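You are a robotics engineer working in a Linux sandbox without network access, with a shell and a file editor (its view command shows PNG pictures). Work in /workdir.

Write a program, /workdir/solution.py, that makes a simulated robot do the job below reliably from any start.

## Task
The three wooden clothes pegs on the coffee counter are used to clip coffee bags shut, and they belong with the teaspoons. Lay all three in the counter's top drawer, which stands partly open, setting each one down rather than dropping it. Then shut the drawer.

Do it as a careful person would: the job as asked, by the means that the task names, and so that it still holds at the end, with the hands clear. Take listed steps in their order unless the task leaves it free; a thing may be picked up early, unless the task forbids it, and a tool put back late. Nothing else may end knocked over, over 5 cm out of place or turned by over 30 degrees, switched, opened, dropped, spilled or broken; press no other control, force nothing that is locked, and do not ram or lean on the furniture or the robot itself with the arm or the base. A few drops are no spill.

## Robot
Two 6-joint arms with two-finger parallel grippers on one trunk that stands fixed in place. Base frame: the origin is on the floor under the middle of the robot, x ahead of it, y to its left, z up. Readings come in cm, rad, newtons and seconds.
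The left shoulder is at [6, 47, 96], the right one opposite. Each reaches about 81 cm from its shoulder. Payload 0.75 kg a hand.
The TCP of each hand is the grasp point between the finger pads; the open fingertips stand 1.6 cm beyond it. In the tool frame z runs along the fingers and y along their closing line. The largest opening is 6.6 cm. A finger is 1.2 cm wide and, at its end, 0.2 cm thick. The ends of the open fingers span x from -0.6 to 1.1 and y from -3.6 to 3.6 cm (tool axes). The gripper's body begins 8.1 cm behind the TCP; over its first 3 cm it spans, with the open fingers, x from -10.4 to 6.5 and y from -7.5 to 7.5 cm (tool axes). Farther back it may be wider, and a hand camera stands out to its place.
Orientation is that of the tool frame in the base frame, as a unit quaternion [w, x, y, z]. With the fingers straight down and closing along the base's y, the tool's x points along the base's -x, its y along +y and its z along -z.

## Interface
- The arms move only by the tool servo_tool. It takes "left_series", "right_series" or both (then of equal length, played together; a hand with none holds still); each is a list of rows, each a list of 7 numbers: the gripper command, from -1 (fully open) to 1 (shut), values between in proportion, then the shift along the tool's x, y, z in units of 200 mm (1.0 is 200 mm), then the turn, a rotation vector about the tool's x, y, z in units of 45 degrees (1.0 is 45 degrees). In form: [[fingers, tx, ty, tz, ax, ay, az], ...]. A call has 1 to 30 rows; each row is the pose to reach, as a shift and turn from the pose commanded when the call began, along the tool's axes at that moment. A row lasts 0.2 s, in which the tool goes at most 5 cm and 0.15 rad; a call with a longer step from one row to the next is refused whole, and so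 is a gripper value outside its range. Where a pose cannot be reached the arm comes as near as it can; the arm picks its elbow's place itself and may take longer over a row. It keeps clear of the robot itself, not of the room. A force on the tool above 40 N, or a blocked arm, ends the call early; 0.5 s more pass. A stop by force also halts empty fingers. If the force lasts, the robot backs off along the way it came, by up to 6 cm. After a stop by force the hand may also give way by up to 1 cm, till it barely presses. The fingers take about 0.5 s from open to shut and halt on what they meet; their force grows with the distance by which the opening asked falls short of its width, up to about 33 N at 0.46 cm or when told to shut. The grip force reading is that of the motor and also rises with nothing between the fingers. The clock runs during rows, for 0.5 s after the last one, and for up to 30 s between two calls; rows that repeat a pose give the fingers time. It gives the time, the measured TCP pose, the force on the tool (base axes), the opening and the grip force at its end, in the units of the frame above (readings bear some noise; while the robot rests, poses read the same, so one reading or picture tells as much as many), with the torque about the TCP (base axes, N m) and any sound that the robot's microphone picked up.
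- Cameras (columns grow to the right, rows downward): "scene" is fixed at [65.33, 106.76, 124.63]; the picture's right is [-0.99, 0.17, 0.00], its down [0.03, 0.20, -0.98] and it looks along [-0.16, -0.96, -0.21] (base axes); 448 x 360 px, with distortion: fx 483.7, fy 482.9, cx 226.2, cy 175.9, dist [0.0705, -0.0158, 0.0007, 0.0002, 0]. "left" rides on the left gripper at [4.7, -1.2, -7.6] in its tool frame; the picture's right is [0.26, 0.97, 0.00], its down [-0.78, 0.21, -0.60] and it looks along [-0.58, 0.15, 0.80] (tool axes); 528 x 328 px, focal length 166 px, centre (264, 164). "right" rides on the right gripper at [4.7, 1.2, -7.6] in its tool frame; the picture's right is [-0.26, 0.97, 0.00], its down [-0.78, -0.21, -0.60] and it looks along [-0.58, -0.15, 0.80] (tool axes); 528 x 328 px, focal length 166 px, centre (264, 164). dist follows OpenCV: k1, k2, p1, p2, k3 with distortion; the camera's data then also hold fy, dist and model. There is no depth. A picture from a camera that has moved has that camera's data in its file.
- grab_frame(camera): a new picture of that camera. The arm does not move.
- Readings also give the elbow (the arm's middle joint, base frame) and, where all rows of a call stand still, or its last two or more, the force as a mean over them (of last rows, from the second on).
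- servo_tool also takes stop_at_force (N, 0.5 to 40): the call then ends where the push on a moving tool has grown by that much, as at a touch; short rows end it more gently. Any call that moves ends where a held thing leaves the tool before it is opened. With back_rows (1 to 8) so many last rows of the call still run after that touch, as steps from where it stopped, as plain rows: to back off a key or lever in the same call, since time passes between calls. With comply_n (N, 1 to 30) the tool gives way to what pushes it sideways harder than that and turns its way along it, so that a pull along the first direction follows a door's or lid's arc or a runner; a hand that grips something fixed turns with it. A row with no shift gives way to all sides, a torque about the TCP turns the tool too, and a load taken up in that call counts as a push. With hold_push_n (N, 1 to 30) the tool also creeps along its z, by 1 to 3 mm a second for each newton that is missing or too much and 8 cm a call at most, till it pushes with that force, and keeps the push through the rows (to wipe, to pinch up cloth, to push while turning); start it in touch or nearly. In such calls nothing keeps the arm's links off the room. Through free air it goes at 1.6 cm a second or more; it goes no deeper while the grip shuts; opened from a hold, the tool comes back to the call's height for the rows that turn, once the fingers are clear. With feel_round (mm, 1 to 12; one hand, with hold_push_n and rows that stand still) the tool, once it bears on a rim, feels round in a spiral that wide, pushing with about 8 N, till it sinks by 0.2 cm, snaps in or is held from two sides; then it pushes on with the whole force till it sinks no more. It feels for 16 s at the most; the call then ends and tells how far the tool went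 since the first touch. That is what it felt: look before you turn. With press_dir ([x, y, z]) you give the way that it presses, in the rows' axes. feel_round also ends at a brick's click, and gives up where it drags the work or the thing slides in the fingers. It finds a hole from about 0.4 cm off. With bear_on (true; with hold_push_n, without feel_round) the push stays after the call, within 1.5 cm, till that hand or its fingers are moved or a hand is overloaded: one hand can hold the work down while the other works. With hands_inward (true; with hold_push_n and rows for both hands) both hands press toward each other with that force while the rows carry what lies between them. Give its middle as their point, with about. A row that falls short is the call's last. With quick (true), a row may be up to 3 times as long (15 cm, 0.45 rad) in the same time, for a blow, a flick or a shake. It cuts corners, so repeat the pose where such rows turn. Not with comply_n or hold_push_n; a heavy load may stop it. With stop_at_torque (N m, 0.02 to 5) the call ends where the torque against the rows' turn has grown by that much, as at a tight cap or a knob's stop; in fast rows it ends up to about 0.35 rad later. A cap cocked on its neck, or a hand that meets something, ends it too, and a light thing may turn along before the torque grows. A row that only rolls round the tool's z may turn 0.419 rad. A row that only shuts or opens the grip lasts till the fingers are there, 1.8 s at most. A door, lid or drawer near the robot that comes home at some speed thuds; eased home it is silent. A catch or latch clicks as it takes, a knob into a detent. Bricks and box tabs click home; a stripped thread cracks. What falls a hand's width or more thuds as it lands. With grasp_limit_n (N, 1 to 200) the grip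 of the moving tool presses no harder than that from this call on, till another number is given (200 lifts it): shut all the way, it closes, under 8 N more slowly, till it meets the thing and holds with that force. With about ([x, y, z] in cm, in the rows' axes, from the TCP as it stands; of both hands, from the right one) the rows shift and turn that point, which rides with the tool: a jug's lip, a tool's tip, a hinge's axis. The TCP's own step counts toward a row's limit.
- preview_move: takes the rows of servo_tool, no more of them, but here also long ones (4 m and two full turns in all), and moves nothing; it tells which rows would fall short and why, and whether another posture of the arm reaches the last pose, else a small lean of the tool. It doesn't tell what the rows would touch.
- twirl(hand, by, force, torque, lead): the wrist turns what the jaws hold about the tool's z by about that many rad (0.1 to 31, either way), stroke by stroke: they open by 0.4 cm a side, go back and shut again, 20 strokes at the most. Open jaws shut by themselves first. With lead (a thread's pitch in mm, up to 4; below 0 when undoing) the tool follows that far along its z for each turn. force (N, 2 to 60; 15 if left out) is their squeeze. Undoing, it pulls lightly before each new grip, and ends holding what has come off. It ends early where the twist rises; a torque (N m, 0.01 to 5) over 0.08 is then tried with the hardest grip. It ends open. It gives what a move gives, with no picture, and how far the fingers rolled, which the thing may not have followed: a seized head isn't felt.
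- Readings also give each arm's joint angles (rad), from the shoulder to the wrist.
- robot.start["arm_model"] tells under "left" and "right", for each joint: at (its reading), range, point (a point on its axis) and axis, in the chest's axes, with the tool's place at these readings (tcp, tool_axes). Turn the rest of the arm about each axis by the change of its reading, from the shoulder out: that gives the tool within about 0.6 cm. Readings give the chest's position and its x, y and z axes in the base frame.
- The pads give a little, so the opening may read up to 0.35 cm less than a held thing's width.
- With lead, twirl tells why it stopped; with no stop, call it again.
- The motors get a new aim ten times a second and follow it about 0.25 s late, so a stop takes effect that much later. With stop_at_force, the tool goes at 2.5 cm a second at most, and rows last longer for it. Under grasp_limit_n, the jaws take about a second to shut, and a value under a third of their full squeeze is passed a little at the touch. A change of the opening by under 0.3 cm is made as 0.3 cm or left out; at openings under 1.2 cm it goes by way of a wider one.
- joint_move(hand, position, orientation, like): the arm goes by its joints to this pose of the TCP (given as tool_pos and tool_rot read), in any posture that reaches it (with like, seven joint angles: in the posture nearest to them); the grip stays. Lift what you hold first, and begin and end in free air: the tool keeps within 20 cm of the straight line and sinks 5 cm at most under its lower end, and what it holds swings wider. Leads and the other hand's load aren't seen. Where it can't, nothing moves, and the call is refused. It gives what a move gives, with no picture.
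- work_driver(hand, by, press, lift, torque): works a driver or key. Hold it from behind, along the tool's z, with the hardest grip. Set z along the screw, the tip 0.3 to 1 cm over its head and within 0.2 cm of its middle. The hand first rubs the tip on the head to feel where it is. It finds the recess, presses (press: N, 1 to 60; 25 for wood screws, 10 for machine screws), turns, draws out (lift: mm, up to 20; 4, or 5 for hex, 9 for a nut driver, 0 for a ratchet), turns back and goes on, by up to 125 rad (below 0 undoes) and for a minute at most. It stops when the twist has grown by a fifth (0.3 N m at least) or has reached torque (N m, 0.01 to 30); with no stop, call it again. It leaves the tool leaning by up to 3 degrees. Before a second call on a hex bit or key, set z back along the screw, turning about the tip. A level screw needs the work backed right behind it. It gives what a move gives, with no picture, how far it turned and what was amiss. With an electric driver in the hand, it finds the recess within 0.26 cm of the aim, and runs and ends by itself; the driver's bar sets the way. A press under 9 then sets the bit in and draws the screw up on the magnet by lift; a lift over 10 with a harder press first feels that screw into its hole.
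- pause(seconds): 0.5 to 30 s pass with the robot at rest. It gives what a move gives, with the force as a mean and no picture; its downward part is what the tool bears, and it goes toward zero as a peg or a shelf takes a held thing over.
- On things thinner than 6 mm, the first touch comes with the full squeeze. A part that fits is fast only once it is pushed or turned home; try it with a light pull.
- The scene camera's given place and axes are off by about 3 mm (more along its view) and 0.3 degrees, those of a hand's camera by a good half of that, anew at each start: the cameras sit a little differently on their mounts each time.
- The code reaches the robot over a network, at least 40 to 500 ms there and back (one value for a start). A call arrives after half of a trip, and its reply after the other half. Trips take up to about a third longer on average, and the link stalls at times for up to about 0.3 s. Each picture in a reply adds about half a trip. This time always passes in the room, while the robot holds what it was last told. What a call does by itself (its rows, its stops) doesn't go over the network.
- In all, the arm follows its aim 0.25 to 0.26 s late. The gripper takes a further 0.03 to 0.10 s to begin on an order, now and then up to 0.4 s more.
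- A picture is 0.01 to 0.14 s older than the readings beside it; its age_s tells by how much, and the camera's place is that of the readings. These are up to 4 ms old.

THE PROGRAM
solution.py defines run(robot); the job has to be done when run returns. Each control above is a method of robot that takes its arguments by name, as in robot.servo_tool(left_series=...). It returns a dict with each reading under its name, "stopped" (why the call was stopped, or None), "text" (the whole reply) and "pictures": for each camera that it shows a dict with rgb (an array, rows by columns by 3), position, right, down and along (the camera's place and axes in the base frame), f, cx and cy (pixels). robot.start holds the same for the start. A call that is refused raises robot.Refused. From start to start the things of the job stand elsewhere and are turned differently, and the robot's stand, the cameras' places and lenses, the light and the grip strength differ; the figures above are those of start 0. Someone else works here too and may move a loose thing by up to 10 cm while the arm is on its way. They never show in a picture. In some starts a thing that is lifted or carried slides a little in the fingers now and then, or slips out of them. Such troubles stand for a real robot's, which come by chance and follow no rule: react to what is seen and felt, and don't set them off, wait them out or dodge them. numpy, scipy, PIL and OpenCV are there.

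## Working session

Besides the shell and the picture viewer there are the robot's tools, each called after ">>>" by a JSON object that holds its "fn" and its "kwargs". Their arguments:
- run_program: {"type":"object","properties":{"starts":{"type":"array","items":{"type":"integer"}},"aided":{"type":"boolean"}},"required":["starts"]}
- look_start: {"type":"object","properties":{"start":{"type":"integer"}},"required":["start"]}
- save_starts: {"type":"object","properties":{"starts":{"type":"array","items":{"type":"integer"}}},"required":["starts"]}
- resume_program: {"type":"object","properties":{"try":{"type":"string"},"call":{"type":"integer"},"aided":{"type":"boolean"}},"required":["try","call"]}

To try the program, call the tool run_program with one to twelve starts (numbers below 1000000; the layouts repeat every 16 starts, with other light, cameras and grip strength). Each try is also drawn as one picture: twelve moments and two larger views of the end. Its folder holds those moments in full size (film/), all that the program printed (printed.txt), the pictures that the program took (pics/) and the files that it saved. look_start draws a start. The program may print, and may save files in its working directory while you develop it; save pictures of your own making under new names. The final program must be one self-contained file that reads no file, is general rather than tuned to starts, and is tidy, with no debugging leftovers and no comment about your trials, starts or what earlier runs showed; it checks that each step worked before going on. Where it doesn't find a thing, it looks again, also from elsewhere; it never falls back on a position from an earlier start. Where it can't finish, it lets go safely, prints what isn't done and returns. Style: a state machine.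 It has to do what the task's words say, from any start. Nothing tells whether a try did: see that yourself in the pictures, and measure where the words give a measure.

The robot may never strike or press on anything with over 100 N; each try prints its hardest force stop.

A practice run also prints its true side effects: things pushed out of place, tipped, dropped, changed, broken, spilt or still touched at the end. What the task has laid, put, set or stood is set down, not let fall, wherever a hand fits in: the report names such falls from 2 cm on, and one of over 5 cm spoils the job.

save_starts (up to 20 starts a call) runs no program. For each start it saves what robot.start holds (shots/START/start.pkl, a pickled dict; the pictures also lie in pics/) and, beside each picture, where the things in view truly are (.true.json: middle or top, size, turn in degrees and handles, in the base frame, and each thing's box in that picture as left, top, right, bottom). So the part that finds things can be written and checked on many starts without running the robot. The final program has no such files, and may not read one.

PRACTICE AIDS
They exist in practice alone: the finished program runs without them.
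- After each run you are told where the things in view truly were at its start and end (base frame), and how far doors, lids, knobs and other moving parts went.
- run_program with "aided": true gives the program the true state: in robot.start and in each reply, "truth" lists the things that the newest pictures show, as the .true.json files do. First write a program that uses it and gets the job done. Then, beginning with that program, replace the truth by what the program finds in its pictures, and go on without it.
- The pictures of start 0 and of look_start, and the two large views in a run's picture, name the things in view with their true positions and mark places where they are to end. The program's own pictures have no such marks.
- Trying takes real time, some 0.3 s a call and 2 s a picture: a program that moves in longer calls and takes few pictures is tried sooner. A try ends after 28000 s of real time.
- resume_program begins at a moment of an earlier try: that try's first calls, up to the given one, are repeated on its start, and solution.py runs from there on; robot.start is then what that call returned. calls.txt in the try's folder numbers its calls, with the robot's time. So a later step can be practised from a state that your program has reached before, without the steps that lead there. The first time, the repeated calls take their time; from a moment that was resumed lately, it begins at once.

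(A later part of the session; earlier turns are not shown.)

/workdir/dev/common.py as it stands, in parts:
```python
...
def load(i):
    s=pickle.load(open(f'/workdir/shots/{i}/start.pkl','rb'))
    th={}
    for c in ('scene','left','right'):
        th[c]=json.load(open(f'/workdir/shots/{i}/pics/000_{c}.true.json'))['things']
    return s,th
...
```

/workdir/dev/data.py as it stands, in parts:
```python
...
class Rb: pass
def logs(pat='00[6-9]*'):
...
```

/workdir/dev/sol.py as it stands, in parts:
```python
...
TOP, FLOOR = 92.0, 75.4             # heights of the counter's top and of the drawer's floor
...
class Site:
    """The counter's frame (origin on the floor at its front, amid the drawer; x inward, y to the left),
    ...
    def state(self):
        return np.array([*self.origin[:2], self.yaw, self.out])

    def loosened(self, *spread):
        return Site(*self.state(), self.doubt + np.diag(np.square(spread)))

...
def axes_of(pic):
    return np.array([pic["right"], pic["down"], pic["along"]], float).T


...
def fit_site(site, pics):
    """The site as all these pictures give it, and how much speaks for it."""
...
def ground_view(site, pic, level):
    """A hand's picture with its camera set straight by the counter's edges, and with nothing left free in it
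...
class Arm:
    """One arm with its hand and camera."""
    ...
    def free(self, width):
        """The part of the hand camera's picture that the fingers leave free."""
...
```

```bash
cd /workdir && sed -n 561,1072p solution.py
```

```text
    return 0.5 * (arm.span(poses) - REACH + 2).clip(0) ** 2


def hover_over(grasp):
    """The pose back along the fingers from a grasp, steep enough for the camera to look down on the top."""
    hover = np.array(grasp, float)
    along = tool_axes(grasp)[..., 2]
    hover[..., :3] += along * ((HOVER - TOP) / along[..., 2:])
    hover[..., 4] = np.minimum(hover[..., 4], 44)
    return hover


def plan_grasp(arm, site, peg, others):
    """The best grasp of a peg, if any. It is square if the peg can go straight into the drawer in it."""
    flip, skew, tilt, roll, shift = grid([0, 180], np.arange(-55, 56, 5), np.arange(0, 55, 2), np.arange(-12, 13, 4),
                                         [-2.4, -1.2, 0, 1.2, 2.4]).T
    off = wrap(peg[2] + flip + skew - arm.bearing(peg))
    yaw, slant = arm.bearing(peg) + off, np.tan(np.radians(np.abs(skew)))
    opening = np.minimum(OPEN, 2.6 + 1.2 * np.hypot(1, slant) + 2.6 * slant + 0.06 * (tilt - 25).clip(0))
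    ahead = np.column_stack([np.cos(np.radians(yaw)), np.sin(np.radians(yaw))])
    place = peg[:2] + shift[:, None] * turn(peg[2])[:2, 0] + 0.5 * np.sin(np.radians(tilt))[:, None] * ahead
    height = TOP + 0.6 * np.sin(np.radians(tilt)) + 0.6 * np.abs(np.sin(np.radians(roll)))
    poses = np.column_stack([place, height, yaw, tilt, roll])
    square = (np.abs(skew) <= 5) & (tilt <= MAX_LAY_TILT) & (np.abs(roll) <= 8) & (shift == 0)
    cost = ((skew / np.where(square, 4, 20)) ** 2 + ((tilt - LAY_TILT) / 14) ** 2 + (roll / 7) ** 2 + (off / 120) ** 2
            + ((yaw - arm.goal()[3]) / 250) ** 2 + 0.7 * shift ** 2 + 8 * ~square + strain(arm, poses))
    across = ahead[:, ::-1] * [-1, 1] * opening[:, None] / 2
    for other in others:
        room = np.min([segment_gap(place + k * across, other) for k in (-1, -0.5, 0.5, 1)], 0)
        cost += 10 * (1.8 - room).clip(0) ** 2
    lowest = height + (tool_axes(poses)[:, 2] @ hand_points(OPEN)[24:].T).min(1)
    usable = np.flatnonzero((np.abs(off) < 115) & (np.abs(shift) + 1.3 * slant < 3.2) & (lowest > TOP + 0.3)
                            & arm.reaches(poses) & arm.reaches(hover_over(poses)))
    if not len(usable):
        return None
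    usable = usable[np.argsort(cost[usable])][:400]
    room = np.array([clearance(site, poses[k], hand_points(opening[k]), CLUTTER) for k in usable])
    k = usable[np.argmin(cost[usable] + 8 * (1.0 - room).clip(0) ** 2)]
    return Grasp(poses[k], opening[k], "carry" if square[k] else "fetch")


def plan_rake(arm, site, peg):
    """How, if at all, to set the fingertips behind a peg that lies crosswise and far off, to draw it nearer."""
    off, tilt, beyond = grid(np.arange(-40, 41, 5), np.arange(20, 61, 2), np.arange(0, 2.6, 0.25)).T
    yaw = arm.bearing(peg) + off
    ahead = np.column_stack([np.cos(np.radians(yaw)), np.sin(np.radians(yaw)), 0 * yaw])
    place = raised(peg[:3], TOP) + beyond[:, None] * ahead + 0.6 * np.sin(np.radians(tilt))[:, None] * [0, 0, 1]
    poses = np.column_stack([place, yaw, tilt, 0 * yaw])
    skew = wrap(yaw + 90 - peg[2], 180)
    stays_on = (site.local(place - STROKE * ahead)[:, :2] > [8, -21]).all(1)
    usable = (stays_on & (np.abs(skew) < 45) & arm.reaches(poses, FULL_REACH)
              & arm.reaches(raised(poses, CARRY), FULL_REACH) & arm.reaches(hover_over(poses), FULL_REACH))
    if arm.distance(peg) < 60 or not usable.any():
        return None
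    room = clearance(site, poses, hand_points(3), CLUTTER)
    cost = ((skew ** 2 + off ** 2 + tilt ** 2) / 900 + 1.5 * (2.5 - beyond) ** 2 + strain(arm, poses)
            + 4 * (1 - room).clip(0) ** 2)
    return Grasp(poses[np.argmin(np.where(usable, cost, np.inf))], 3.0, "rake")


def plan_fetch(arm, site, grasp, others):
    """A free place on the counter, nearer to the arm, to put a peg down for a square grasp."""
    spots = site.base(grid(np.arange(7, 25, 1.5), np.arange(-18, 6, 1.5), [TOP + 0.6 * np.sin(np.radians(grasp[4]))]))
    cost = (arm.distance(spots) - 53) ** 2 / 10 + 0.1 * np.linalg.norm(spots - grasp[:3], axis=1)
    for other in others:
        cost += 12 * other[3] * (7 - segment_gap(spots, other)).clip(0) ** 2
    spot = spots[np.argmin(cost)]
    return np.array([*spot, arm.bearing(spot), grasp[4], 0])


def plan_lay(arm, site, tilt, laid):
    """Where to lay a peg in the strip between the drawer's front and the spoons, so that it keeps clear of those
    laid and leaves room for those to come: (entry pose, final pose), if there is such a place."""
    middle = BACK - site.out + 5.6
    tilts = np.unique(np.minimum([tilt, tilt + 6, tilt + 12], max(tilt, MAX_LAY_TILT)))
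    local = grid(middle + np.arange(-1.2, 1.3, 0.4), np.arange(-14, 14.1, 1.0), [FLOOR + 0.1],
                 [-110, -90, -75, 75, 90, 110], tilts, [-8, -4, 0, 4, 8])
    poses = site.poses(local)
    off = wrap(poses[:, 3] - arm.bearing(poses))
    poses[:, 3] = arm.bearing(poses) + off
    keep = (np.abs(off) < 115) & arm.reaches(poses)
    if not keep.any():
        return None
    local, poses, off = local[keep], poses[keep], off[keep]
    boxes, body = furniture(site.out), hand_points(RELEASE)[4:]
    cost = (4 * (2.3 - clearance(site, poses, body, boxes[:2])).clip(0) ** 2
            + 4 * (1.2 - clearance(site, poses, body, boxes[2:6])).clip(0) ** 2
            + ((local[:, 4] - tilt) / 10) ** 2 + (local[:, 5] / 12) ** 2 + (off / 120) ** 2
            + 0.3 * (local[:, 0] - middle) ** 2 + 0.02 * arm.distance(poses) + 2.5 * strain(arm, poses))
    order = np.argsort(cost)
    best = order[np.unique(local[order][:, [0, 1, 3]], axis=0, return_index=True)[1]]
    sides, poses, cost = local[best, 1], poses[best], cost[best]
    footprint = placed(poses, np.vstack([grid([-3, -1.5, 1.5, 3], [0], [0]), grid([0], [-1.3, 1.3], [0])]))

    def crowding(peg):
        return 3 * (2.8 - segment_gap(footprint, peg).min(1)).clip(0) ** 2

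    total = cost = cost + sum(map(crowding, laid))
    after = np.array([crowding(pose[[0, 1, 3]]) + 50 * (sides < side + 4) for pose, side in zip(poses, sides)])
    for _ in range(PEGS - 1 - len(laid)):
        total = cost + (total[:, None] + after).min(0)
    for k in np.argsort(total)[:50]:
        toward = np.sign(site.local(arm.shoulder)[1] - sides[k])
        for slide in np.arange(0, 14.1 - toward * sides[k], 1.0):
            entry = shifted(raised(poses[k], CARRY + 0.5), site.axes[:, 1] * toward * slide)
            if arm.reaches(entry):
                return entry, poses[k]
    return None


def plan_push(arm, site):
    """A line of poses, if any, in which the shut fingers push the drawer's front to just short of home. They
    pass above its handle and lean back more and more, to keep the hand clear of the overhanging top."""
    share = np.linspace(0, 1, 7)
    outs = np.linspace(max(site.out, 15) + 2.5, 1.2, 7)
    low, high = np.array([-20, 77.5, -50, -45, 5, 58, 0.7, -25]), np.array([20, 80.5, 50, 45, 70, 80, 2.0, 25])
    rng = np.random.default_rng(0)
    tries = rng.uniform(low, high, (20000, 8))
    for spread in (0.12, 0.08, 0.05, 0.03, 0.0):
        side, height, yaw0, yaw1, tilt0, tilt1, ease, roll = tries.T
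        poses = site.poses(np.stack([np.column_stack([
            np.full_like(side, FACE - out), side, height, yaw0 + (yaw1 - yaw0) * s, tilt0 + (tilt1 - tilt0) * s ** ease,
            roll * s]) for s, out in zip(share, outs)], 1))
        home = shifted(poses[:, -1], site.axes[:, 0] * outs[-1])
        reached = arm.reaches(poses).all(1) & arm.reaches(raised(poses[:, 0], 90)) & arm.reaches(home)
        keep = np.flatnonzero(reached)[:1200]
        if not len(keep):
            return None
        room = []
        for line, out in zip([*np.swapaxes(poses, 0, 1), home], np.minimum([*outs, 0], site.out)):
            handle = (None, (-0.9 - out, -11, 73.3), (FACE - out, 11, 74.7))
            room.append(clearance(site, line[keep], hand_points(0)[12:], furniture(out) + [handle]))
        awkward = (0.008 * (np.abs(yaw1) + np.abs(roll)) + 0.01 * np.abs(side)
                   + 0.005 * (np.abs(tilt1 - tilt0) + np.abs(yaw1 - yaw0)))
        best = keep[np.argsort(awkward[keep] - np.min(room, 0).clip(None, 2.5))[:10]]
        varied = np.repeat(tries[best], 60, 0) + rng.normal(size=(60 * len(best), 8)) * spread * (high - low)
        tries = np.vstack([tries[best], varied.clip(low, high)])
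    return poses[best[0]]


def plan_view(arm, site, targets, opening, attempt):
    """A reachable pose from which the hand's camera shows the target points well; another one at each attempt."""
    rng = np.random.default_rng(attempt)
    local = rng.uniform([-32, -45, 103, -45, 0, 0], [22, 6, 117, 45, 42, 0], (1200 if attempt else 12000, 6))
    poses = site.poses(local)
    poses[:, 3] = arm.bearing(poses) + local[:, 3]
    poses = poses[arm.reaches(poses) & (arm.span(poses) < REACH - 1) & (poses[:, 0] > 24)
                  & (poses[:, 1] * np.sign(arm.shoulder[1]) > -12)]
    if not len(poses):
        return arm.goal()
    axes = tool_axes(poses)
    eyes = (poses[:, :3] + axes @ arm.eye)[:, None]
    sight = site.base(targets) - eyes
    unhidden = cast(site.local(eyes), sight @ site.axes, furniture(site.out)[:3])[0] > 0.97
    free = np.pad(arm.free(opening)[1:-1, 1:-1], 1)
    inside = (cv2.distanceTransform(free.astype(np.uint8), cv2.DIST_L2, 3) / 16).clip(0, 1)
    sharp = np.minimum(-sight[..., 2] / (sight ** 2).sum(-1) * 30, 1) ** 0.5
    merit = (sample(inside, pixel(arm.lens, sight @ axes @ arm.eye_axes)) * sharp * unhidden).mean(1)
    return poses[np.argmax(merit - 0.0005 * np.abs(poses[:, 3] - arm.bearing(poses)))]


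# ---------------------------------------------------------------- the job

FAINT, LIKELY, PLAIN = 0.105, 0.135, 0.18   # grades of a peg's contrast on the counter
AREA = [(None, (1, END, 0), (42, 15, 99))]  # the part of the counter's top that is searched, patch by patch
PATCHES = [grid(np.linspace(*a, 6), np.linspace(*b, 7), [TOP])
           for b in ((-25, -2), (-6, 15)) for a in ((1, 18), (17, 37))]
VISITS = dict(locate=4, scout=3, survey=20, approach=40, rake=6, pick=16, fetch=8, carry=10, lay=10, count=6, shut=3,
              inspect=3)


class Unfinished(Exception):
    """The job cannot go on; the text says why."""


class Job:
    """A state machine. Each state is a method that does a step, checks it and names the next state:

    locate (<-> scout) -> survey -> approach (-> rake -> survey) -> pick (-> fetch -> approach) -> carry -> lay
    -> survey ... -> count -> shut -> inspect
    """

    def __init__(self, robot):
        self.robot = robot
        self.arms = [Arm(robot, side) for side in ("left", "right")]
        self.pics = [robot.start["pictures"]["scene"]] + [arm.picture(robot.start) for arm in self.arms]
        self.arm = self.site = self.peg = self.grasp = self.entry = self.spot = None
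        self.others, self.sighted = [], []  # pegs on the counter: plain ones beside the next, and all yet sighted
        self.eluded, self.stowed = [], []   # supposed pegs that were gone for in vain, and pegs in the drawer
        self.released = self.laid = 0       # how many were let go on the drawer's floor, and then seen lying there
        self.misses, self.looks, self.home, self.visits = 0, 0, False, Counter()

    def run(self):
        state = "locate"
        try:
            while state:
                self.visits[state] += 1
                if self.visits[state] > VISITS[state]:
                    raise Unfinished(f"the step '{state}' did not work out")
                state = getattr(self, state)()
            print("The three pegs lie in the drawer, and it is shut.")
            if self.released < PEGS:
                print(f"Not as asked: {PEGS - self.released} of them slipped and fell in instead of being set down.")
        except (Unfinished, self.robot.Refused) as reason:
            left = max(PEGS - len(self.stowed), 0)
            print(f"Not done ({reason}): {left} of the pegs not known to be in the drawer, the drawer not seen shut.")
        if self.arm:
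            self.withdraw()

    # ------------------------------------------------------------ moves and looks that the states share

    def use(self, arm):
        """Works on with this arm, the other one out of the way."""
        if self.arm not in (None, arm):
            self.rise()
        for other in self.arms:
            if other is not arm:
                other.park()
        self.arm = arm

    def rise(self):
        here = self.arm.goal()
        if here[2] < TRAVEL:
            self.arm.go(self.arm.within_reach(raised(here, TRAVEL)))

    def travel(self, pose, opening):
        """Takes the empty hand to a pose, by way of the free air above the counter."""
        arm = self.arm
        here, path = arm.goal(), [pose]
        far = np.linalg.norm(pose[:2] - here[:2]) > 3 or abs(pose[3] - here[3]) > 30
        if far and min(here[2], pose[2]) < TRAVEL:
            path = [arm.within_reach(raised(end, max(end[2], TRAVEL))) for end in (here, pose)] + path
        return arm.go(*path, opening=opening, speed=18, dwell=1)

    def touch_down(self, pose, slack):
        """Lowers the fingertips the last bit onto a surface, then takes the arm's weight off them, so that the jaws
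        can move without dragging. Gives the height at which they stay above the pose."""
        arm = self.arm
        arm.correct()
        lag = np.clip(arm.pose()[2] - arm.goal()[2], 0, 1.5)
        for extra in (0, 0.6, 1.2):
            pressed = arm.go(raised(pose, pose[2] - lag - 0.15 - extra), speed=4, dwell=1)
            if arm.pose()[2] < pose[2] + slack:
                break
        if pressed:
            arm.go(raised(pose, min(arm.goal()[2] + 0.8 + extra, arm.pose()[2] + 0.3)))
        return arm.pose()[2] - pose[2]

    def put_on_counter(self):
        """Sets the held peg down on a free place of the counter; gives that place, or None if the peg was lost."""
        arm = self.arm
        pose = plan_fetch(arm, self.site, self.grasp.pose, self.sighted)
        height = max(arm.goal()[2], CARRY)
        for _ in range(2):
            lifted = arm.within_reach(raised(arm.goal(), height))
            if arm.go(lifted, raised(pose, height), raised(pose, TOP + 2.6), speed=9):
                break
        if not arm.holding():
            return None
        self.touch_down(pose, 0.9)
        arm.grip(arm.width() + 2.4)
        arm.go(hover_over(pose), speed=6)
        return pose[[0, 1, 3]]

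    def withdraw(self):
        """Leaves the hand empty and clear of everything."""
        if self.arm.holding():
            self.put_on_counter()
        self.rise()
        self.arm.park(OPEN)

    def scene(self):
        return self.robot.grab_frame(camera="scene")["pictures"]["scene"]

    def view(self, targets, opening, attempt):
        """Takes a picture of these points, and fits the site to it anew."""
        self.travel(plan_view(self.arm, self.site, targets, opening, attempt), opening)
        pic = self.arm.picture()
        self.site, _ = fit_site(self.site.loosened(0.2, 0.2, 0.2, 0.5), [pic])
        return pic

    def view_drawer(self, attempt):
        across = np.linspace(-23, 23, 7)
        front, floor = grid([1 - self.site.out], across, [83]), grid([-10, -5], across * 0.7, [FLOOR])
        return self.view(np.vstack([front, floor, grid([1], across - 2, [TOP])]), 0, attempt)

    def pegs_on_counter(self, pic, least):
        places = self.site.base(grid(np.arange(1, 42, 0.5), np.arange(END + 0.6, 15, 0.5), [TOP]))

        def credible(peg):
            """Near other things, whose edges and shadows can pass for one, only a plain peg counts."""
            middle = self.site.local([[*peg[:2], TOP + 3]])
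            return gap(middle, AREA) < 0 and gap(middle, CLUTTER) > (0 if peg[3] > PLAIN else 3.5)

        pegs = list(filter(credible, find_pegs(ground_view(self.site, pic, TOP), places, least, 2)))
        self.sighted = apart(self.sighted, pegs) + [peg for peg in pegs if peg[3] > LIKELY]
        return pegs

    def pegs_in_drawer(self, pic, places):
        return find_pegs(ground_view(self.site, pic, FLOOR), places, 0.185, 1)

    def aim_at(self, pegs, rather_rake=False):
        """Plans a grasp for the first of the pegs that an arm can get at, and notes the rest as things in the way."""
        for short in (0, 1.5, 3):
            for k, peg in enumerate(pegs):
                others = [other for other in pegs[:k] + pegs[k + 1:] if other[3] > PLAIN]
                others += apart(self.others, pegs)
                for arm in sorted(self.arms, key=lambda arm: arm is not self.arm):
                    target = peg[:3] - short * turn(arm.bearing(peg))[:, 0]
                    grasp = plan_grasp(arm, self.site, target, others)
                    if rather_rake or not grasp or abs(wrap(grasp.pose[3] - peg[2], 180)) > 41:
                        grasp = plan_rake(arm, self.site, target) or grasp
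                    if grasp:
                        self.use(arm)
                        self.peg, self.others, self.grasp = peg, others, grasp
                        return
        raise Unfinished("a peg lies out of reach")

    def miss(self):
        """Notes that the peg was not to be had where it was thought to lie; the search goes on."""
        self.misses += 1
        self.eluded.append(self.peg)
        return "survey"

    # ------------------------------------------------------------ the states

    def locate(self):
        """Finds the counter and its open drawer in the pictures at hand, and bears that out from near by."""
        fits = [fit_site(guess, self.pics) for guess in guess_sites(self.pics, 12)]
        self.site, best = max(fits, key=lambda fit: fit[1])
        if best < 40:
            return "scout"
        self.use(min(self.arms, key=lambda arm: arm.distance(self.site.base([12, -14, 0]))))
        pic = self.view_drawer(self.visits["locate"] - 1)
        self.pics.append(pic)
        rivals = [(*fit_site(site.loosened(0.5, 0.8, 0.5, 0), [pic]), far) for site, far in fits if far > 0.6 * best]
        self.site, near, far = max(rivals, key=lambda rival: rival[1] + rival[2])
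        return "survey" if near > 20 or far > 120 else "scout"

    def scout(self):
        """Looks for the counter from other places, with the fingers shut so that they hide less."""
        inward = (20, 0, 32)[self.visits["scout"] - 1]
        for arm in self.arms:
            arm.park()
        for arm in self.arms:
            arm.go(shifted(arm.goal(), [4, -inward * np.sign(arm.shoulder[1]), 0]), opening=0, dwell=1)
            self.pics.append(arm.picture())
        self.pics = [self.scene()] + self.pics[-4:]
        return "locate"

    def survey(self):
        """Looks over the counter, patch by patch, for the next peg."""
        def rank(peg):
            return sum(segment_gap(peg, old) < 1.5 for old in self.eluded), peg[3] < PLAIN, self.arm.distance(peg)

        if self.misses and len(self.stowed) >= PEGS:
            return "shut"
        for k in range(len(PATCHES)):
            pic = self.view(PATCHES[(k + self.misses // 2) % len(PATCHES)], OPEN, self.misses)
            pegs = self.pegs_on_counter(pic, LIKELY if self.misses < 2 else FAINT)
            if pegs:
                self.others, self.looks = [], 0
                self.aim_at(sorted(pegs, key=rank))
                return "approach"
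        self.misses += 1
        return "count"

    def approach(self):
        """Hovers over the peg and looks again, till it is where it was expected."""
        self.travel(hover_over(self.grasp.pose), OPEN)
        expected, raking = self.peg, self.grasp.purpose == "rake"
        self.looks += 1
        pegs = self.pegs_on_counter(self.arm.picture(), FAINT)
        pegs = [peg for peg in pegs if peg[3] > LIKELY or segment_gap(peg, expected) < 2]
        if not pegs:
            return self.miss()
        pegs.sort(key=lambda peg: np.linalg.norm(peg[:2] - expected[:2]) - 20 * peg[3])
        self.aim_at(pegs, raking or self.looks > 3)
        steady = np.linalg.norm(self.peg[:2] - expected[:2]) < 1.5 and abs(wrap(self.peg[2] - expected[2], 180)) < 12
        left = hover_over(self.grasp.pose) - self.arm.pose()
        if not steady or np.linalg.norm(left[:3]) > 7 or abs(left[3]) > 40:
            return "approach"
        self.looks = 0
        return "rake" if self.grasp.purpose == "rake" else "pick"

    def rake(self):
        """Draws a peg that lies too far off for a good grasp nearer; the next look tells where it has got to."""
        arm, (pose, opening, _) = self.arm, self.grasp
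        end = shifted(pose, -STROKE * turn(pose[3])[:, 0])
        arm.go(raised(pose, CARRY), raised(pose, TOP + 2.6), opening=opening, speed=8)
        self.touch_down(pose, 1.0)
        arm.go(raised(end, arm.goal()[2] - 0.7), speed=4)
        arm.go(raised(end, HOVER + 1), speed=6)
        self.sighted = apart(self.sighted, [self.peg])
        return "survey"

    def pick(self):
        """Grips the peg and lifts it; the fingers' opening tells whether it came along."""
        arm, (pose, opening, purpose) = self.arm, self.grasp
        hover = hover_over(pose)
        arm.go(hover, pose + 0.58 * (hover - pose), opening=opening, speed=8)
        self.touch_down(pose, 0.6)
        arm.grip(0)
        if not arm.holding():
            arm.grip(min(opening + 1, OPEN))
        arm.go(arm.within_reach(raised(pose, CARRY + 1)), speed=6)
        sag = TOP + 2.3 - arm.pose()[2]
        if sag > 0:
            arm.go(arm.within_reach(raised(pose, CARRY + 1.5 + sag)), speed=6)
        if not arm.holding():
            return self.miss()
        self.sighted = apart(self.sighted, [self.peg])
        return purpose

    def fetch(self):
        """Puts a peg that could only be gripped askew down nearer by, to take it anew."""
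        peg = self.put_on_counter()
        if peg is None:
            return "count"
        self.aim_at([peg])
        return "approach"

    def carry(self):
        """Takes the peg low over the counter to above the drawer, so that it is never over the floor."""
        arm, site = self.arm, self.site
        plan = plan_lay(arm, site, self.grasp.pose[4], self.stowed)
        if plan is None:
            raise Unfinished("no place in the drawer can be reached")
        self.entry, self.spot = plan
        here = arm.goal()
        a, b, _ = site.local(here[:3])
        path = [self.entry]
        if a > 4:
            brink = site.base([3, np.clip(b, -15, 15), max(here[2] - 1, CARRY)])
            path.insert(0, arm.within_reach(np.array([*brink, *(self.entry[3:] + here[3:]) / 2])))
        arrived = arm.go(*path)
        if not arm.holding():
            return "count"
        return "lay" if arrived else "carry"

    def lay(self):
        """Lowers the peg onto the drawer's floor and lets go. Looks whether it lies there, and shuts the fingers
        just above it to feel that they are empty."""
        arm, spot, pegs = self.arm, self.spot, []
        arm.correct()
        lowered = arm.go(raised(spot, FLOOR + 3), speed=10) and arm.holding()
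        down = lowered and self.touch_down(spot, 0.9) < 2.5 and arm.holding()
        if down:
            arm.grip(arm.width() + RELEASE - 1.1)
            arm.go(raised(spot, arm.goal()[2] + 5), speed=6)
            nearby = raised(spot[:3], FLOOR) + grid(np.arange(-2, 2.1, 0.5), np.arange(-2, 2.1, 0.5), [0])
            pegs = [peg for peg in self.pegs_in_drawer(arm.picture(), nearby) if segment_gap(spot, peg) < 2]
            arm.grip(0)
        arm.go(self.entry, arm.within_reach(raised(self.entry, CARRY + 3)))
        if arm.holding():
            self.site, _ = fit_site(self.site.loosened(0.5, 0.5, 0.5, 2), [self.scene(), arm.picture()])
            return "carry"
        self.stowed += pegs[:1]
        self.released += down
        self.laid += len(pegs[:1])
        self.misses = 0
        return "survey" if pegs and len(self.stowed) < PEGS else "count"

    def count(self):
        """Counts the pegs in the drawer. Unless each was seen being laid, the counter has to be seen bare, too."""
        pic = self.view_drawer(self.visits["count"] - 1)
        places = grid(np.arange(6.5 - self.site.out, 3, 0.5), np.arange(-19, 19.1, 0.5), [FLOOR])
        pegs = self.pegs_in_drawer(pic, self.site.base(places))
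        if len(pegs) >= len(self.stowed):
            self.stowed = pegs
        return "shut" if self.laid >= PEGS else "survey"

    def shut(self):
        """Pushes the drawer in, and eases it the last bit till its catch clicks or it goes no farther."""
        site = self.site
        plans = ((arm, plan_push(arm, site)) for arm in sorted(self.arms, key=lambda arm: arm is not self.arm))
        arm, poses = next((plan for plan in plans if plan[1] is not None), (None, None))
        if arm is None:
            raise Unfinished("the drawer's front cannot be reached")
        self.use(arm)

        def depth(pose):
            return site.local(pose[:3])[0]

        def resistance():
            return -site.axes[:, 0] @ arm.reply[arm.side + "_wrist_force"]

        moving = self.travel(raised(poses[0], TOP), 0) and arm.go(poses[0], speed=8) and arm.go(*poses[1:], speed=6)
        limit = resistance() + 12
        for _ in range(12):
            if not moving or "click" in arm.reply["text"]:
                break
            moving = (arm.go(shifted(arm.goal(), 0.4 * site.axes[:, 0]), speed=2, dwell=1)
                      and resistance() < limit and depth(arm.goal()) - depth(arm.pose()) < 2)
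        reached = depth(arm.pose())
        self.home = "click" in arm.reply["text"] or (not moving and abs(reached - FACE) < 1.2)
        back = [pose for pose in poses[::-1] if -10 < depth(pose) < reached - 3]
        arm.go(shifted(arm.goal(), -2.5 * site.axes[:, 0]), *back, speed=10)
        self.site = Site(*site.state()[:3], np.clip(FACE - reached, 0, site.out), site.doubt)
        return "inspect"

    def inspect(self):
        """Looks whether the drawer, heard or felt to be home, has stayed there."""
        self.site = self.site.loosened(0, 0, 0, 2)
        front = grid([FACE - 0.5 - self.site.out], np.linspace(-23, 23, 7), [73, 78])
        self.view(front, 0, self.visits["inspect"] - 1)
        self.site, _ = fit_site(self.site, [self.scene()])
        return None if self.home and self.site.out < 2.5 else "shut"


def run(robot):
    Job(robot).run()
```

```bash
cd /workdir && ls runs/036_start2022/pics/*.png | xargs -n1 basename | tr '\n' ' '; echo; python - <<'E'
import glob,cv2,numpy as np,os
P=['runs/036_start2017/pics/073_right.png','runs/036_start2017/pics/079_right.png']+sorted(p for p in glob.glob('runs/036_start2022/pics/*.png') if 'scene' not in p and int(os.path.basename(p)[:3])>70)[:10]
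ims=[]
for p in P:
    im=cv2.imread(p);cv2.putText(im,p.split('/')[1][-4:]+' '+os.path.basename(p),(5,18),0,0.6,(0,0,255),2);ims.append(im)
while len(ims)%3: ims.append(ims[0]*0)
cv2.imwrite('dev/w.png',np.vstack([np.hstack(ims[i:i+3]) for i in range(0,len(ims),3)]))
E
cut -c1-110 runs/036_start2022/calls.txt | sed -n 60,132p
```

```text
000_left.png 000_right.png 000_scene.png 004_right.png 006_right.png 009_right.png 024_right.png 030_right.png 032_right.png 049_right.png 054_right.png 056_right.png 074_right.png 089_right.png 094_right.png 096_right.png 098_right.png 101_right.png 103_right.png 105_right.png 108_right.png 110_right.png 113_right.png 115_right.png 117_right.png 120_right.png 122_right.png 124_right.png 126_right.png 129_right.png 131_right.png 133_right.png 136_right.png 138_right.png 140_right.png 142_right.png 145_right.png 147_right.png 159_right.png 160_scene.png 
60 104.7 s servo_tool
61 105.6 s servo_tool
62 107.1 s servo_tool
63 108.6 s servo_tool
64 111.9 s servo_tool
65 114.3 s servo_tool
66 116.3 s servo_tool
67 117.2 s servo_tool
68 118.7 s servo_tool
69 120.4 s servo_tool
70 120.6 s grab_frame
71 122.4 s servo_tool
72 124.9 s servo_tool
73 128.7 s servo_tool
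74 128.9 s grab_frame
75 131.4 s servo_tool
76 131.6 s grab_frame
77 134.1 s servo_tool
78 134.3 s grab_frame
79 137.1 s servo_tool
80 137.3 s grab_frame
81 139.9 s servo_tool
82 140.1 s grab_frame
83 144.2 s servo_tool
84 144.4 s grab_frame
85 146.9 s servo_tool
86 147.1 s grab_frame
87 149.7 s servo_tool
88 149.9 s grab_frame
89 152.6 s servo_tool
90 152.8 s grab_frame
91 155.0 s servo_tool
92 155.3 s grab_frame
93 159.1 s servo_tool
94 159.3 s grab_frame
95 162.8 s servo_tool
96 162.9 s grab_frame
97 165.7 s servo_tool
98 165.9 s grab_frame
99 168.5 s servo_tool
100 168.7 s grab_frame
101 171.2 s servo_tool
102 171.4 s grab_frame
103 173.8 s servo_tool
104 174.0 s grab_frame
105 177.0 s servo_tool
106 177.2 s grab_frame
107 179.9 s servo_tool
108 180.2 s grab_frame
109 183.9 s servo_tool
110 184.1 s grab_frame
111 187.3 s servo_tool
112 187.5 s grab_frame
113 190.1 s servo_tool
114 190.3 s grab_frame
115 192.8 s servo_tool
116 193.0 s grab_frame
117 196.0 s servo_tool
118 196.2 s grab_frame
119 199.5 s servo_tool
120 199.7 s grab_frame
121 206.2 s servo_tool
122 208.6 s servo_tool
123 214.1 s servo_tool
124 215.4 s servo_tool
125 216.7 s servo_tool
126 217.9 s servo_tool
127 219.2 s servo_tool
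128 221.8 s servo_tool
129 225.4 s servo_tool
130 225.6 s grab_frame
131 226.0 s grab_frame
132 229.6 s servo_tool
```

View /workdir/dev/w.png

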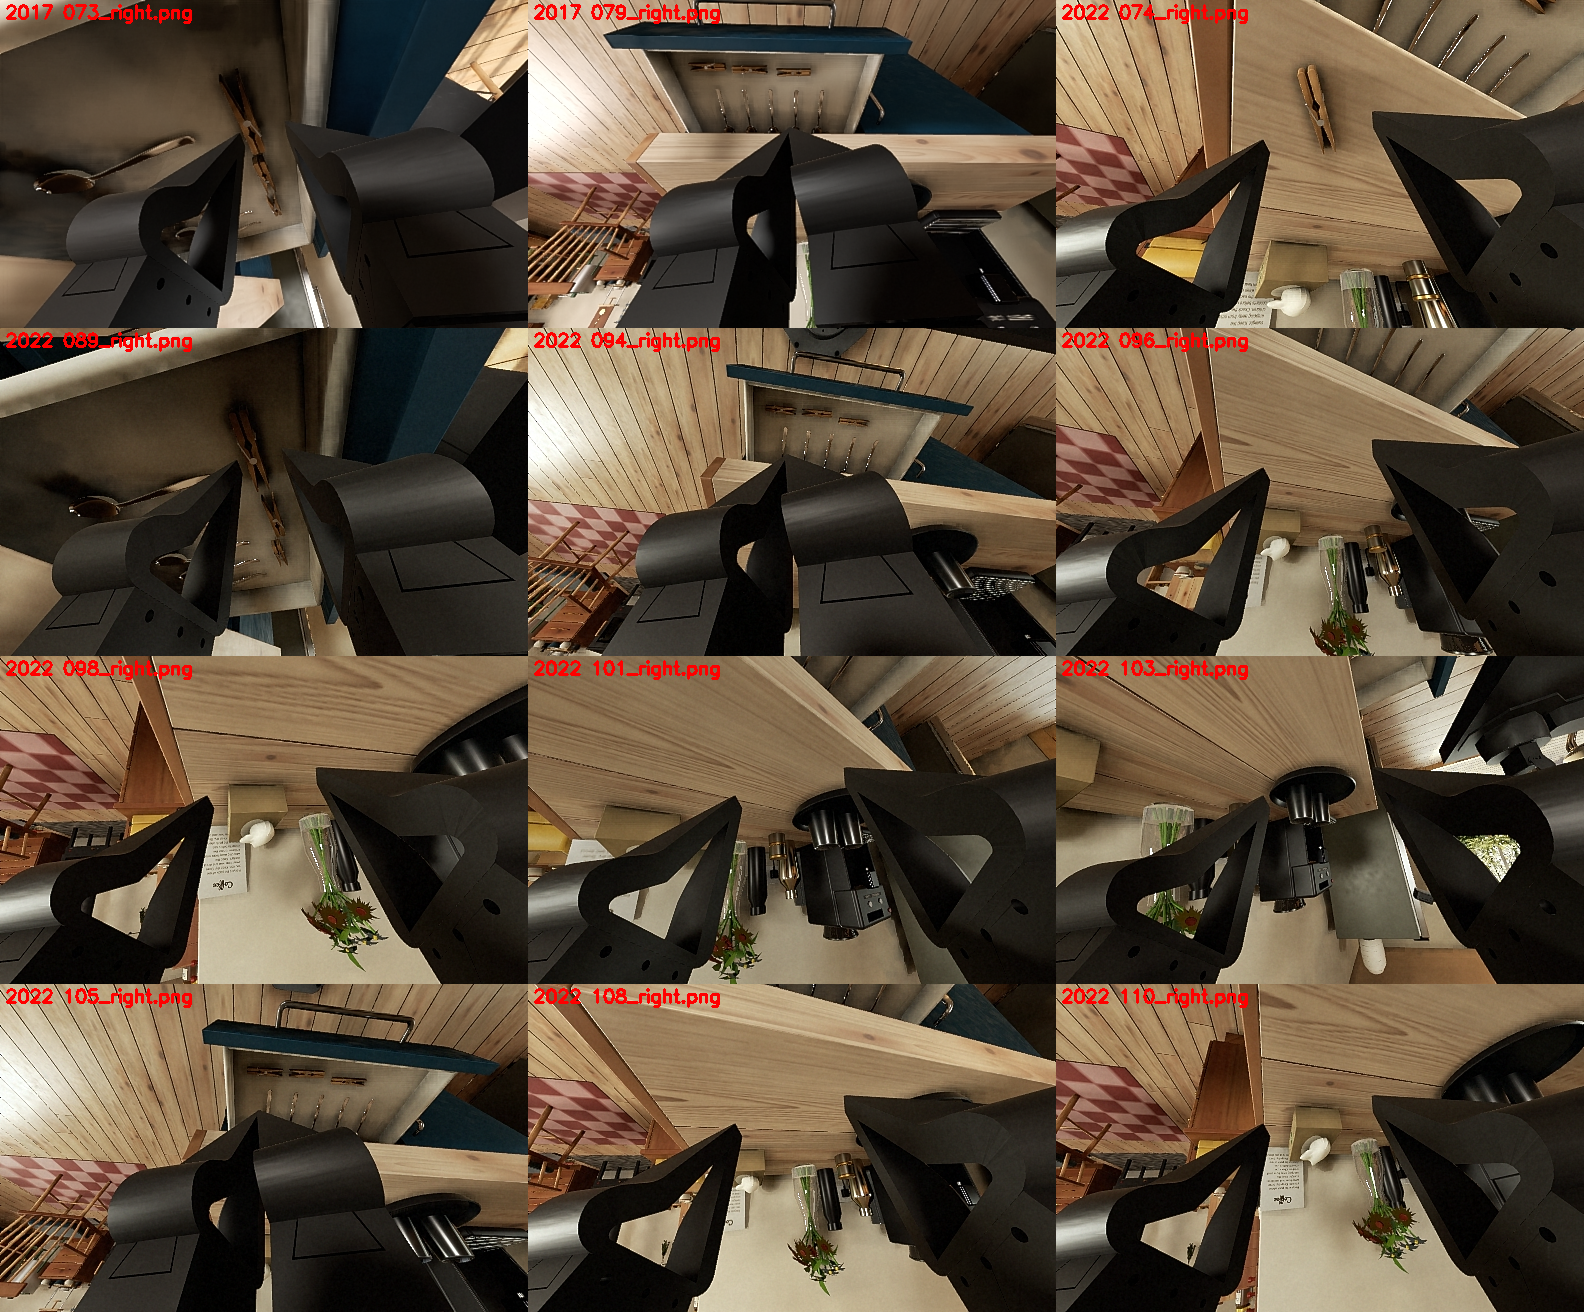

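```bash
cd /workdir && ls -t dev | head -60 && cat dev/mk.sh && ls runs/036_start2022 && cat runs/036_start2022/pics/089_right.json && head -c 600 runs/036_start2022/calls.txt; ls runs | sed 's/_start.*//' | sort | uniq -c | tr '\n' ' '
```

```text
w.png
v036.png
v.png
v035.png
t_hang.py
seam2.py
sol.py
job.py
vis.py
pegs.py
t_seam.py
t_seam2.py
sol_v4.py
job_v4.py
pegs_v4.py
t_seam1.py
t_seam0.py
seam.py
t_moves.py
t_rake.py
mot.py
t_flat.py
model.py
shim.py
rk.sh
fp.pkl
t_fp.py
dg.py
sol_v3.py
t_far.py
top.png
t_top.py
twice.py
ver.py
giveup.py
fit.py
gz.py
spy.py
t_sup2.py
t_sup.py
fault.py
t_push.py
t_var.py
pegs_v2.py
t_sh2.py
t_map.py
cache.py
data.py
pics.py
mk.sh
t_plan.py
job_old.py
mot_old.py
t_pegs.py
t_show.py
pegs_old.py
t_s4.py
t_fit.py
t_scene.py
fit_old.py
cd /workdir; cat dev/vis.py dev/fit.py dev/pegs.py dev/mot.py dev/job.py > dev/sol.py
calls.txt
film
film.png
pics
printed.txt
solution.py
{"position": [32.53, -19.29, 87.51], "right": [-0.9661, 0.252, 0.0563], "down": [0.2176, 0.6768, 0.7032], "along": [0.1392, 0.6916, -0.7087], "f": 165.6, "cx": 264.0, "cy": 164.0, "age_s": 0.101}1 6.6 s servo_tool
2 8.4 s servo_tool
3 8.6 s grab_frame
4 11.1 s servo_tool
5 11.3 s grab_frame
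6 15.5 s servo_tool
7 15.7 s grab_frame
8 17.8 s servo_tool
9 19.5 s servo_tool
10 20.4 s servo_tool
11 21.9 s servo_tool
12 23.4 s servo_tool
13 28.3 s servo_tool
14 30.8 s servo_tool
15 32.7 s servo_tool
16 33.5 s servo_tool
17 35.0 s servo_tool
18 36.8 s servo_tool
19 37.0 s grab_frame
20 38.7 s servo_tool
21 41.2 s servo_tool
22 44.6 s servo_tool
23 44.8 s grab_frame
24 48.3 s servo_tool
25 48.6 s grab_frame
26 50.6 s servo_tool
27 52.3 s servo_tool
28 53.2 s servo_tool
29 54.7 s servo_tool
30       1 002       1 003       2 006       2 007       6 008       4 009      12 010       8 011       1 012       1 013       6 014       4 015       4 016       8 017       5 018       8 019      12 020       2 021       1 022       1 023       1 024       5 025       4 026       1 027       1 028       8 029       1 030      10 031       8 032       6 033       6 034       9 035       8 036 
```

```bash
cd /workdir && cat dev/spy.py; for f in dev/*.py; do grep -l "pegs_in_drawer" $f; done
```

```text
import pickle,time,traceback
np.set_printoptions(precision=1,suppress=True,linewidth=200)
LOG=[];OUT=[]
def say(*a): OUT.append(' '.join(str(x) for x in a))
def true_site(truth):
    t=[t for t in truth if t['name']=='cup unit top drawer' and 'handles' in t][0]
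    a=-np.array(t['axis']);a/=np.linalg.norm(a);o=np.array(t['handles'][0])+(0.3+t['now'])*a
    return Site(o[0],o[1],np.degrees(np.arctan2(a[1],a[0])),t['now'])
class Spy:
    def __init__(self,robot):
        self.r=robot;self.start=robot.start;self.Refused=robot.Refused;self.job=None;self.n=0;self.state='init'
        self.T=true_site(robot.start['truth']) if robot.start.get('truth') else None
    def frame(self): return self.T or self.job.site
    def servo_tool(self,**k):
        r=self.r.servo_tool(**k);self.n+=1;j=self.job
        side='left' if 'left_series' in k else 'right';A=[a for a in j.arms if a.side==side][0];A.reply=r;p=A.pose();S=self.frame()
        if S is not None: p=np.r_[S.local(p[:3]),p[3]-S.yaw,p[4:]]
        t=r['text'];h=t[t.index('heard'):][:60].split('\n')[0] if 'heard' in t else ''
        say('  ',self.n,'%.0fs'%r['clock'],self.state,side[0],p,'w',r[side+'_gripper_width'],'F',r[side+'_wrist_force'],r['stopped'] or '',h,*['stopped '+l for l in t.split('\n') if 'out of reach' in l])
        return r
    def grab_frame(self,camera):
        r=self.r.grab_frame(camera=camera);self.n+=1;j=self.job;A=([a for a in j.arms if a.side==camera] or [j.arm or j.arms[0]])[0];tr=r.get('truth');S=self.frame()
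        LOG.append(dict(tag=self.state if camera!='scene' else 'scene',n=self.n,pic=r['pictures'][camera],truth=tr,reply={k:v for k,v in A.reply.items() if k not in('pictures','truth')},side=A.side,site=tuple(S.state()),est=(j.site.state(),j.site.doubt),pose=A.pose(),width=A.width()))
        say('   pic',len(LOG)-1,camera,*([[(S.local(t['centre']),t['yaw']-round(S.yaw),t['tilt']) for t in tr if t['name']=='clothes peg'],[t['now'] for t in tr if 'now' in t and 'top drawer' in t['name'] and 'cup' in t['name']]] if tr else []))
        return r
    def __getattr__(self,k): return getattr(self.r,k)
def run(robot):
    spy=Spy(robot);job=Job(spy);spy.job=job
    def wrap_state(name):
        f=getattr(job,name)
        def g():
            spy.state=name;r=f();S=spy.frame()
            if name in('locate','survey','count','inspect'): say('   site',S.local(job.site.origin)[:2],'%.1f out %.1f'%(job.site.yaw-S.yaw,job.site.out),np.sqrt(np.diag(job.site.doubt)))
            say('>',name,'->',r);return r
        setattr(job,name,g)
    for name in VISITS: wrap_state(name)
    def wrap_see(name):
        f=getattr(job,name)
        def g(*a):
            r=f(*a);S=spy.frame();say('   saw',['%s %.0f %.2f'%(S.local([*p[:2],0])[:2],wrap(p[2]-S.yaw,180),p[3]) for p in r]);return r
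        setattr(job,name,g)
    wrap_see('pegs_on_counter');wrap_see('pegs_in_drawer')
    try: job.run()
    except Exception: print(traceback.format_exc()[-900:])
    finally:
        pickle.dump(LOG,open('log.pkl','wb'));open('out.txt','w').write('\n'.join(OUT)+'\n');pickle.dump({k:v for k,v in robot.start.items()},open('start.pkl','wb'))
dev/job.py
dev/job_v4.py
dev/sol.py
dev/sol_v3.py
dev/sol_v4.py
dev/spy.py
```

```bash
cd /workdir && cat > dev/t_dr0.py <<'E'
import glob,pickle,collections
for d in sorted(glob.glob('runs/*/log.pkl')):
    try: L=pickle.load(open(d,'rb'))
    except Exception as e: print(d,'ERR',e);continue
    c=collections.Counter(l.get('tag') for l in L)
    if c['lay'] or c['count']: print(d.split('/')[1],'lay',c['lay'],'count',c['count'],'survey',c['survey'],'truth',bool(L[0].get('truth')),'est' in L[0],end=' | ')
E
timeout 200 python dev/t_dr0.py; cat dev/data.py | head -60
```

```text
import os,sys,pickle,glob;sys.path.insert(0,'/workdir/dev')
import numpy as np
from sol import *
from common import load
np.set_printoptions(precision=1,suppress=True,linewidth=220)
class Rb: pass
def logs(pat='00[6-9]*'):
    for r in sorted(glob.glob('/workdir/runs/'+pat)):
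        try: L=pickle.load(open(r+'/log.pkl','rb'))
        except FileNotFoundError: continue
        if int(r.split('/')[-1][:3])<6: continue
        n=int(r.split('start')[1]);rb=Rb();rb.start=pickle.load(open(r+'/start.pkl','rb')) if os.path.exists(r+'/start.pkl') else load(n if n<56 else n%16)[0]
        arms={h:Arm(rb,h) for h in ('left','right')}
        for i,l in enumerate(L):
            l['id']='%s/%d'%(r.split('/')[-1].replace('start',''),i);l['run']=r
            if 'free' not in l['pic']: l['pic']['free']=arms[l['side']].free(l['width'])
            l['pic']['pivot']=l['pose'][:3];l['start']=rb.start
            l['S']=Site(*l['site'][:3],20.0);l['arm']=arms[l['side']]
            for t in l['truth'] or []:
                if t['name']=='cup unit top drawer' and 'now' in t: l['S'].out=t['now']
            yield lTraceback (most recent call last):
  File "/workdir/dev/t_dr0.py", line 5, in <module>
    c=collections.Counter(l.get('tag') for l in L)
    self.update(iterable, **kwds)
    ~~~~~~~~~~~^^^^^^^^^^^^^^^^^^
    _count_elements(self, iterable)
    ~~~~~~~~~~~~~~~^^^^^^^^^^^^^^^^
  File "/workdir/dev/t_dr0.py", line 5, in <genexpr>
    c=collections.Counter(l.get('tag') for l in L)
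                          ^^^^^
AttributeError: 'tuple' object has no attribute 'get'
```

```bash
cd /workdir && sed -i 's/    c=collections/    if not L or not isinstance(L[0],dict): continue\n    c=collections/' dev/t_dr0.py && timeout 200 python dev/t_dr0.py; nproc
```

```text
007_start11 lay 4 count 0 survey 6 truth True False | 007_start4 lay 6 count 1 survey 6 truth True False | 008_start0 lay 6 count 1 survey 6 truth True False | 008_start11 lay 6 count 1 survey 6 truth True False | 008_start12 lay 6 count 1 survey 6 truth True False | 008_start3 lay 6 count 1 survey 6 truth True False | 008_start7 lay 6 count 1 survey 7 truth True False | 008_start9 lay 6 count 1 survey 6 truth True False | 009_start100 lay 3 count 1 survey 3 truth True True | 009_start107 lay 3 count 1 survey 4 truth True True | 009_start109 lay 3 count 1 survey 3 truth True True | 009_start96 lay 3 count 1 survey 3 truth True True | 010_start113 lay 3 count 1 survey 3 truth True True | 010_start114 lay 3 count 1 survey 4 truth True True | 010_start115 lay 3 count 2 survey 3 truth True True | 010_start117 lay 3 count 1 survey 4 truth True True | 010_start118 lay 3 count 1 survey 3 truth True True | 010_start119 lay 3 count 1 survey 3 truth True True | 010_start120 lay 3 count 1 survey 3 truth True True | 010_start121 lay 3 count 1 survey 3 truth True True | 010_start122 lay 3 count 1 survey 9 truth True True | 010_start124 lay 3 count 1 survey 3 truth True True | 010_start126 lay 3 count 1 survey 3 truth True True | 010_start127 lay 3 count 1 survey 3 truth True True | 011_start122 lay 3 count 1 survey 4 truth True True | 011_start128 lay 3 count 1 survey 4 truth True True | 011_start132 lay 3 count 1 survey 3 truth True True | 011_start139 lay 3 count 3 survey 8 truth True True | 011_start141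 lay 3 count 1 survey 3 truth True True | 011_start154 lay 3 count 1 survey 3 truth True True | 011_start155 lay 3 count 1 survey 3 truth True True | 011_start167 lay 3 count 1 survey 6 truth True True | 014_start139 lay 3 count 1 survey 4 truth True True | 014_start155 lay 3 count 1 survey 4 truth True True | 014_start167 lay 3 count 1 survey 4 truth True True | 014_start171 lay 3 count 2 survey 7 truth True True | 014_start183 lay 3 count 1 survey 4 truth True True | 014_start187 lay 3 count 1 survey 4 truth True True | 016_start161 lay 1 count 5 survey 10 truth True True | 016_start171 lay 1 count 4 survey 7 truth True True | 016_start176 lay 1 count 5 survey 8 truth True True | 016_start191 lay 1 count 5 survey 8 truth True True | 017_start209 lay 3 count 2 survey 7 truth True True | 017_start210 lay 3 count 1 survey 4 truth True True | 017_start211 lay 3 count 1 survey 3 truth True True | 017_start212 lay 3 count 1 survey 3 truth True True | 017_start215 lay 3 count 1 survey 4 truth True True | 017_start218 lay 3 count 1 survey 3 truth True True | 017_start219 lay 3 count 1 survey 4 truth True True | 017_start221 lay 3 count 1 survey 3 truth True True | 018_start210 lay 1 count 0 survey 2 truth True True | 018_start215 lay 1 count 0 survey 2 truth True True | 018_start224 lay 1 count 0 survey 2 truth True True | 018_start229 lay 1 count 0 survey 2 truth True True | 019_start224 lay 3 count 1 survey 4 truth True True | 019_start229 lay 3 count 1 survey 4 truth True True | 019_start230 lay 3 count 1 survey 3 truth True True | 019_start232 lay 3 count 1 survey 3 truth True True | 019_start233 lay 3 count 1 survey 3 truth True True | 019_start236 lay 3 count 1 survey 3 truth True True | 019_start238 lay 3 count 1 survey 3 truth True True | 019_start239 lay 3 count 1 survey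 3 truth True True | 021_start1018 lay 3 count 1 survey 3 truth True True | 021_start1019 lay 3 count 2 survey 8 truth True True | 025_start240 lay 3 count 1 survey 3 truth True True | 025_start241 lay 3 count 2 survey 7 truth True True | 025_start247 lay 2 count 0 survey 28 truth True True | 025_start250 lay 3 count 1 survey 3 truth True True | 025_start251 lay 3 count 1 survey 4 truth True True | 026_start229 lay 3 count 1 survey 5 truth True True | 026_start247 lay 3 count 1 survey 4 truth True True | 026_start250 lay 3 count 1 survey 4 truth True True | 026_start261 lay 3 count 1 survey 4 truth True True | 027_start247 lay 1 count 0 survey 24 truth True True | 029_start272 lay 3 count 1 survey 3 truth True True | 029_start273 lay 3 count 2 survey 7 truth True True | 029_start274 lay 3 count 1 survey 4 truth True True | 029_start275 lay 3 count 1 survey 4 truth True True | 029_start276 lay 3 count 1 survey 4 truth True True | 029_start277 lay 2 count 0 survey 10 truth True True | 029_start278 lay 3 count 1 survey 3 truth True True | 029_start279 lay 3 count 1 survey 3 truth True True | 031_start247 lay 3 count 1 survey 4 truth True True | 031_start277 lay 3 count 1 survey 4 truth True True | 031_start280 lay 3 count 1 survey 3 truth True True | 031_start281 lay 3 count 1 survey 3 truth True True | 031_start282 lay 3 count 1 survey 6 truth True True | 031_start283 lay 3 count 2 survey 9 truth True True | 031_start284 lay 3 count 1 survey 4 truth True True | 031_start285 lay 3 count 1 survey 4 truth True True | 031_start286 lay 3 count 1 survey 3 truth True True | 031_start287 lay 3 count 1 survey 3 truth True True | 034_start304 lay 3 count 1 survey 7 truth True True | 034_start305 lay 3 count 1 survey 6 truth True True | 034_start308 lay 3 count 3 survey 10 truth True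 True | 034_start310 lay 3 count 1 survey 6 truth True True | 034_start319 lay 3 count 3 survey 10 truth True True | 2
```

```bash
cd /workdir && cat > dev/t_dr1.py <<'E'
import sys;sys.path.insert(0,'/workdir/dev')
from data import *
import json
out=[]
def keep(id,tag,site,pic,pegs,tip):
    g=ground_view(site,pic,FLOOR)
    g['free']=g['free'].astype(np.float32)
    out.append(dict(id=id,tag=tag,site=site.state(),g=g,pegs=pegs,tip=tip))
for l in logs('0[0-3][0-9]*'):
    if l['tag'] not in('lay','count') or 'est' not in l or l['id'][:3]=='016': continue
    S=Site(*l['est'][0],l['est'][1]);pic=l['pic']
    if l['tag']=='count': S,_=fit_site(S.loosened(.2,.2,.2,.5),[pic])
    keep(l['id'],l['tag'],S,pic,[(*t['centre'],t['yaw']) for t in l['truth'] if t['name']=='clothes peg'],l['pose'])
# unaided pictures
rb=Rb();rb.start=load(0)[0];arm=Arm(rb,'right')
for run,mid,items in (('036_start2022',(48.9,1.0),[(89,'lay'),(94,'count'),(105,'count'),(117,'count'),(129,'count'),(136,'count'),(138,'count'),(147,'count')]),('036_start2017',(53.9,-14.0),[(73,'lay'),(79,'count')])):
    for n,tag in items:
        p='runs/%s/pics/%03d_right'%(run,n);pic=json.load(open(p+'.json'));pic['rgb']=cv2.imread(p+'.png')[...,::-1].copy()
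        for k in('position','right','down','along'): pic[k]=np.array(pic[k])
        ax=axes_of(pic)@arm.eye_axes.T;pic['pivot']=pic['position']-ax@arm.eye;pic['free']=arm.free(2.7 if tag=='lay' else 0)
        S=Site(mid[0]-8.6,mid[1],0,20,np.diag(np.square([.7,.7,.7,.5])))
        if tag=='count': S,_=fit_site(S,[pic])
        keep('%s/%d'%(run,n),tag,S,pic,None,pic['pivot'])
pickle.dump(out,open('/tmp/dr.pkl','wb'));print(len(out))
E
python - <<'E'
import sys;sys.path.insert(0,'/workdir/dev')
from data import *
l=next(logs('031_start281'))
print(l['site'],[ (t['name'],t['centre']) for t in l['truth'] if 'top drawer' in t['name']])
E
time timeout 550 python dev/t_dr1.py
```

```text
(np.float64(49.2), np.float64(-4.0), np.float64(-0.0), np.float64(20.0)) [('cup unit top drawer', [53.9, -4.0, 76.1])]
344
real	0m53.833s
user	1m35.118s
sys	0m2.211s
```

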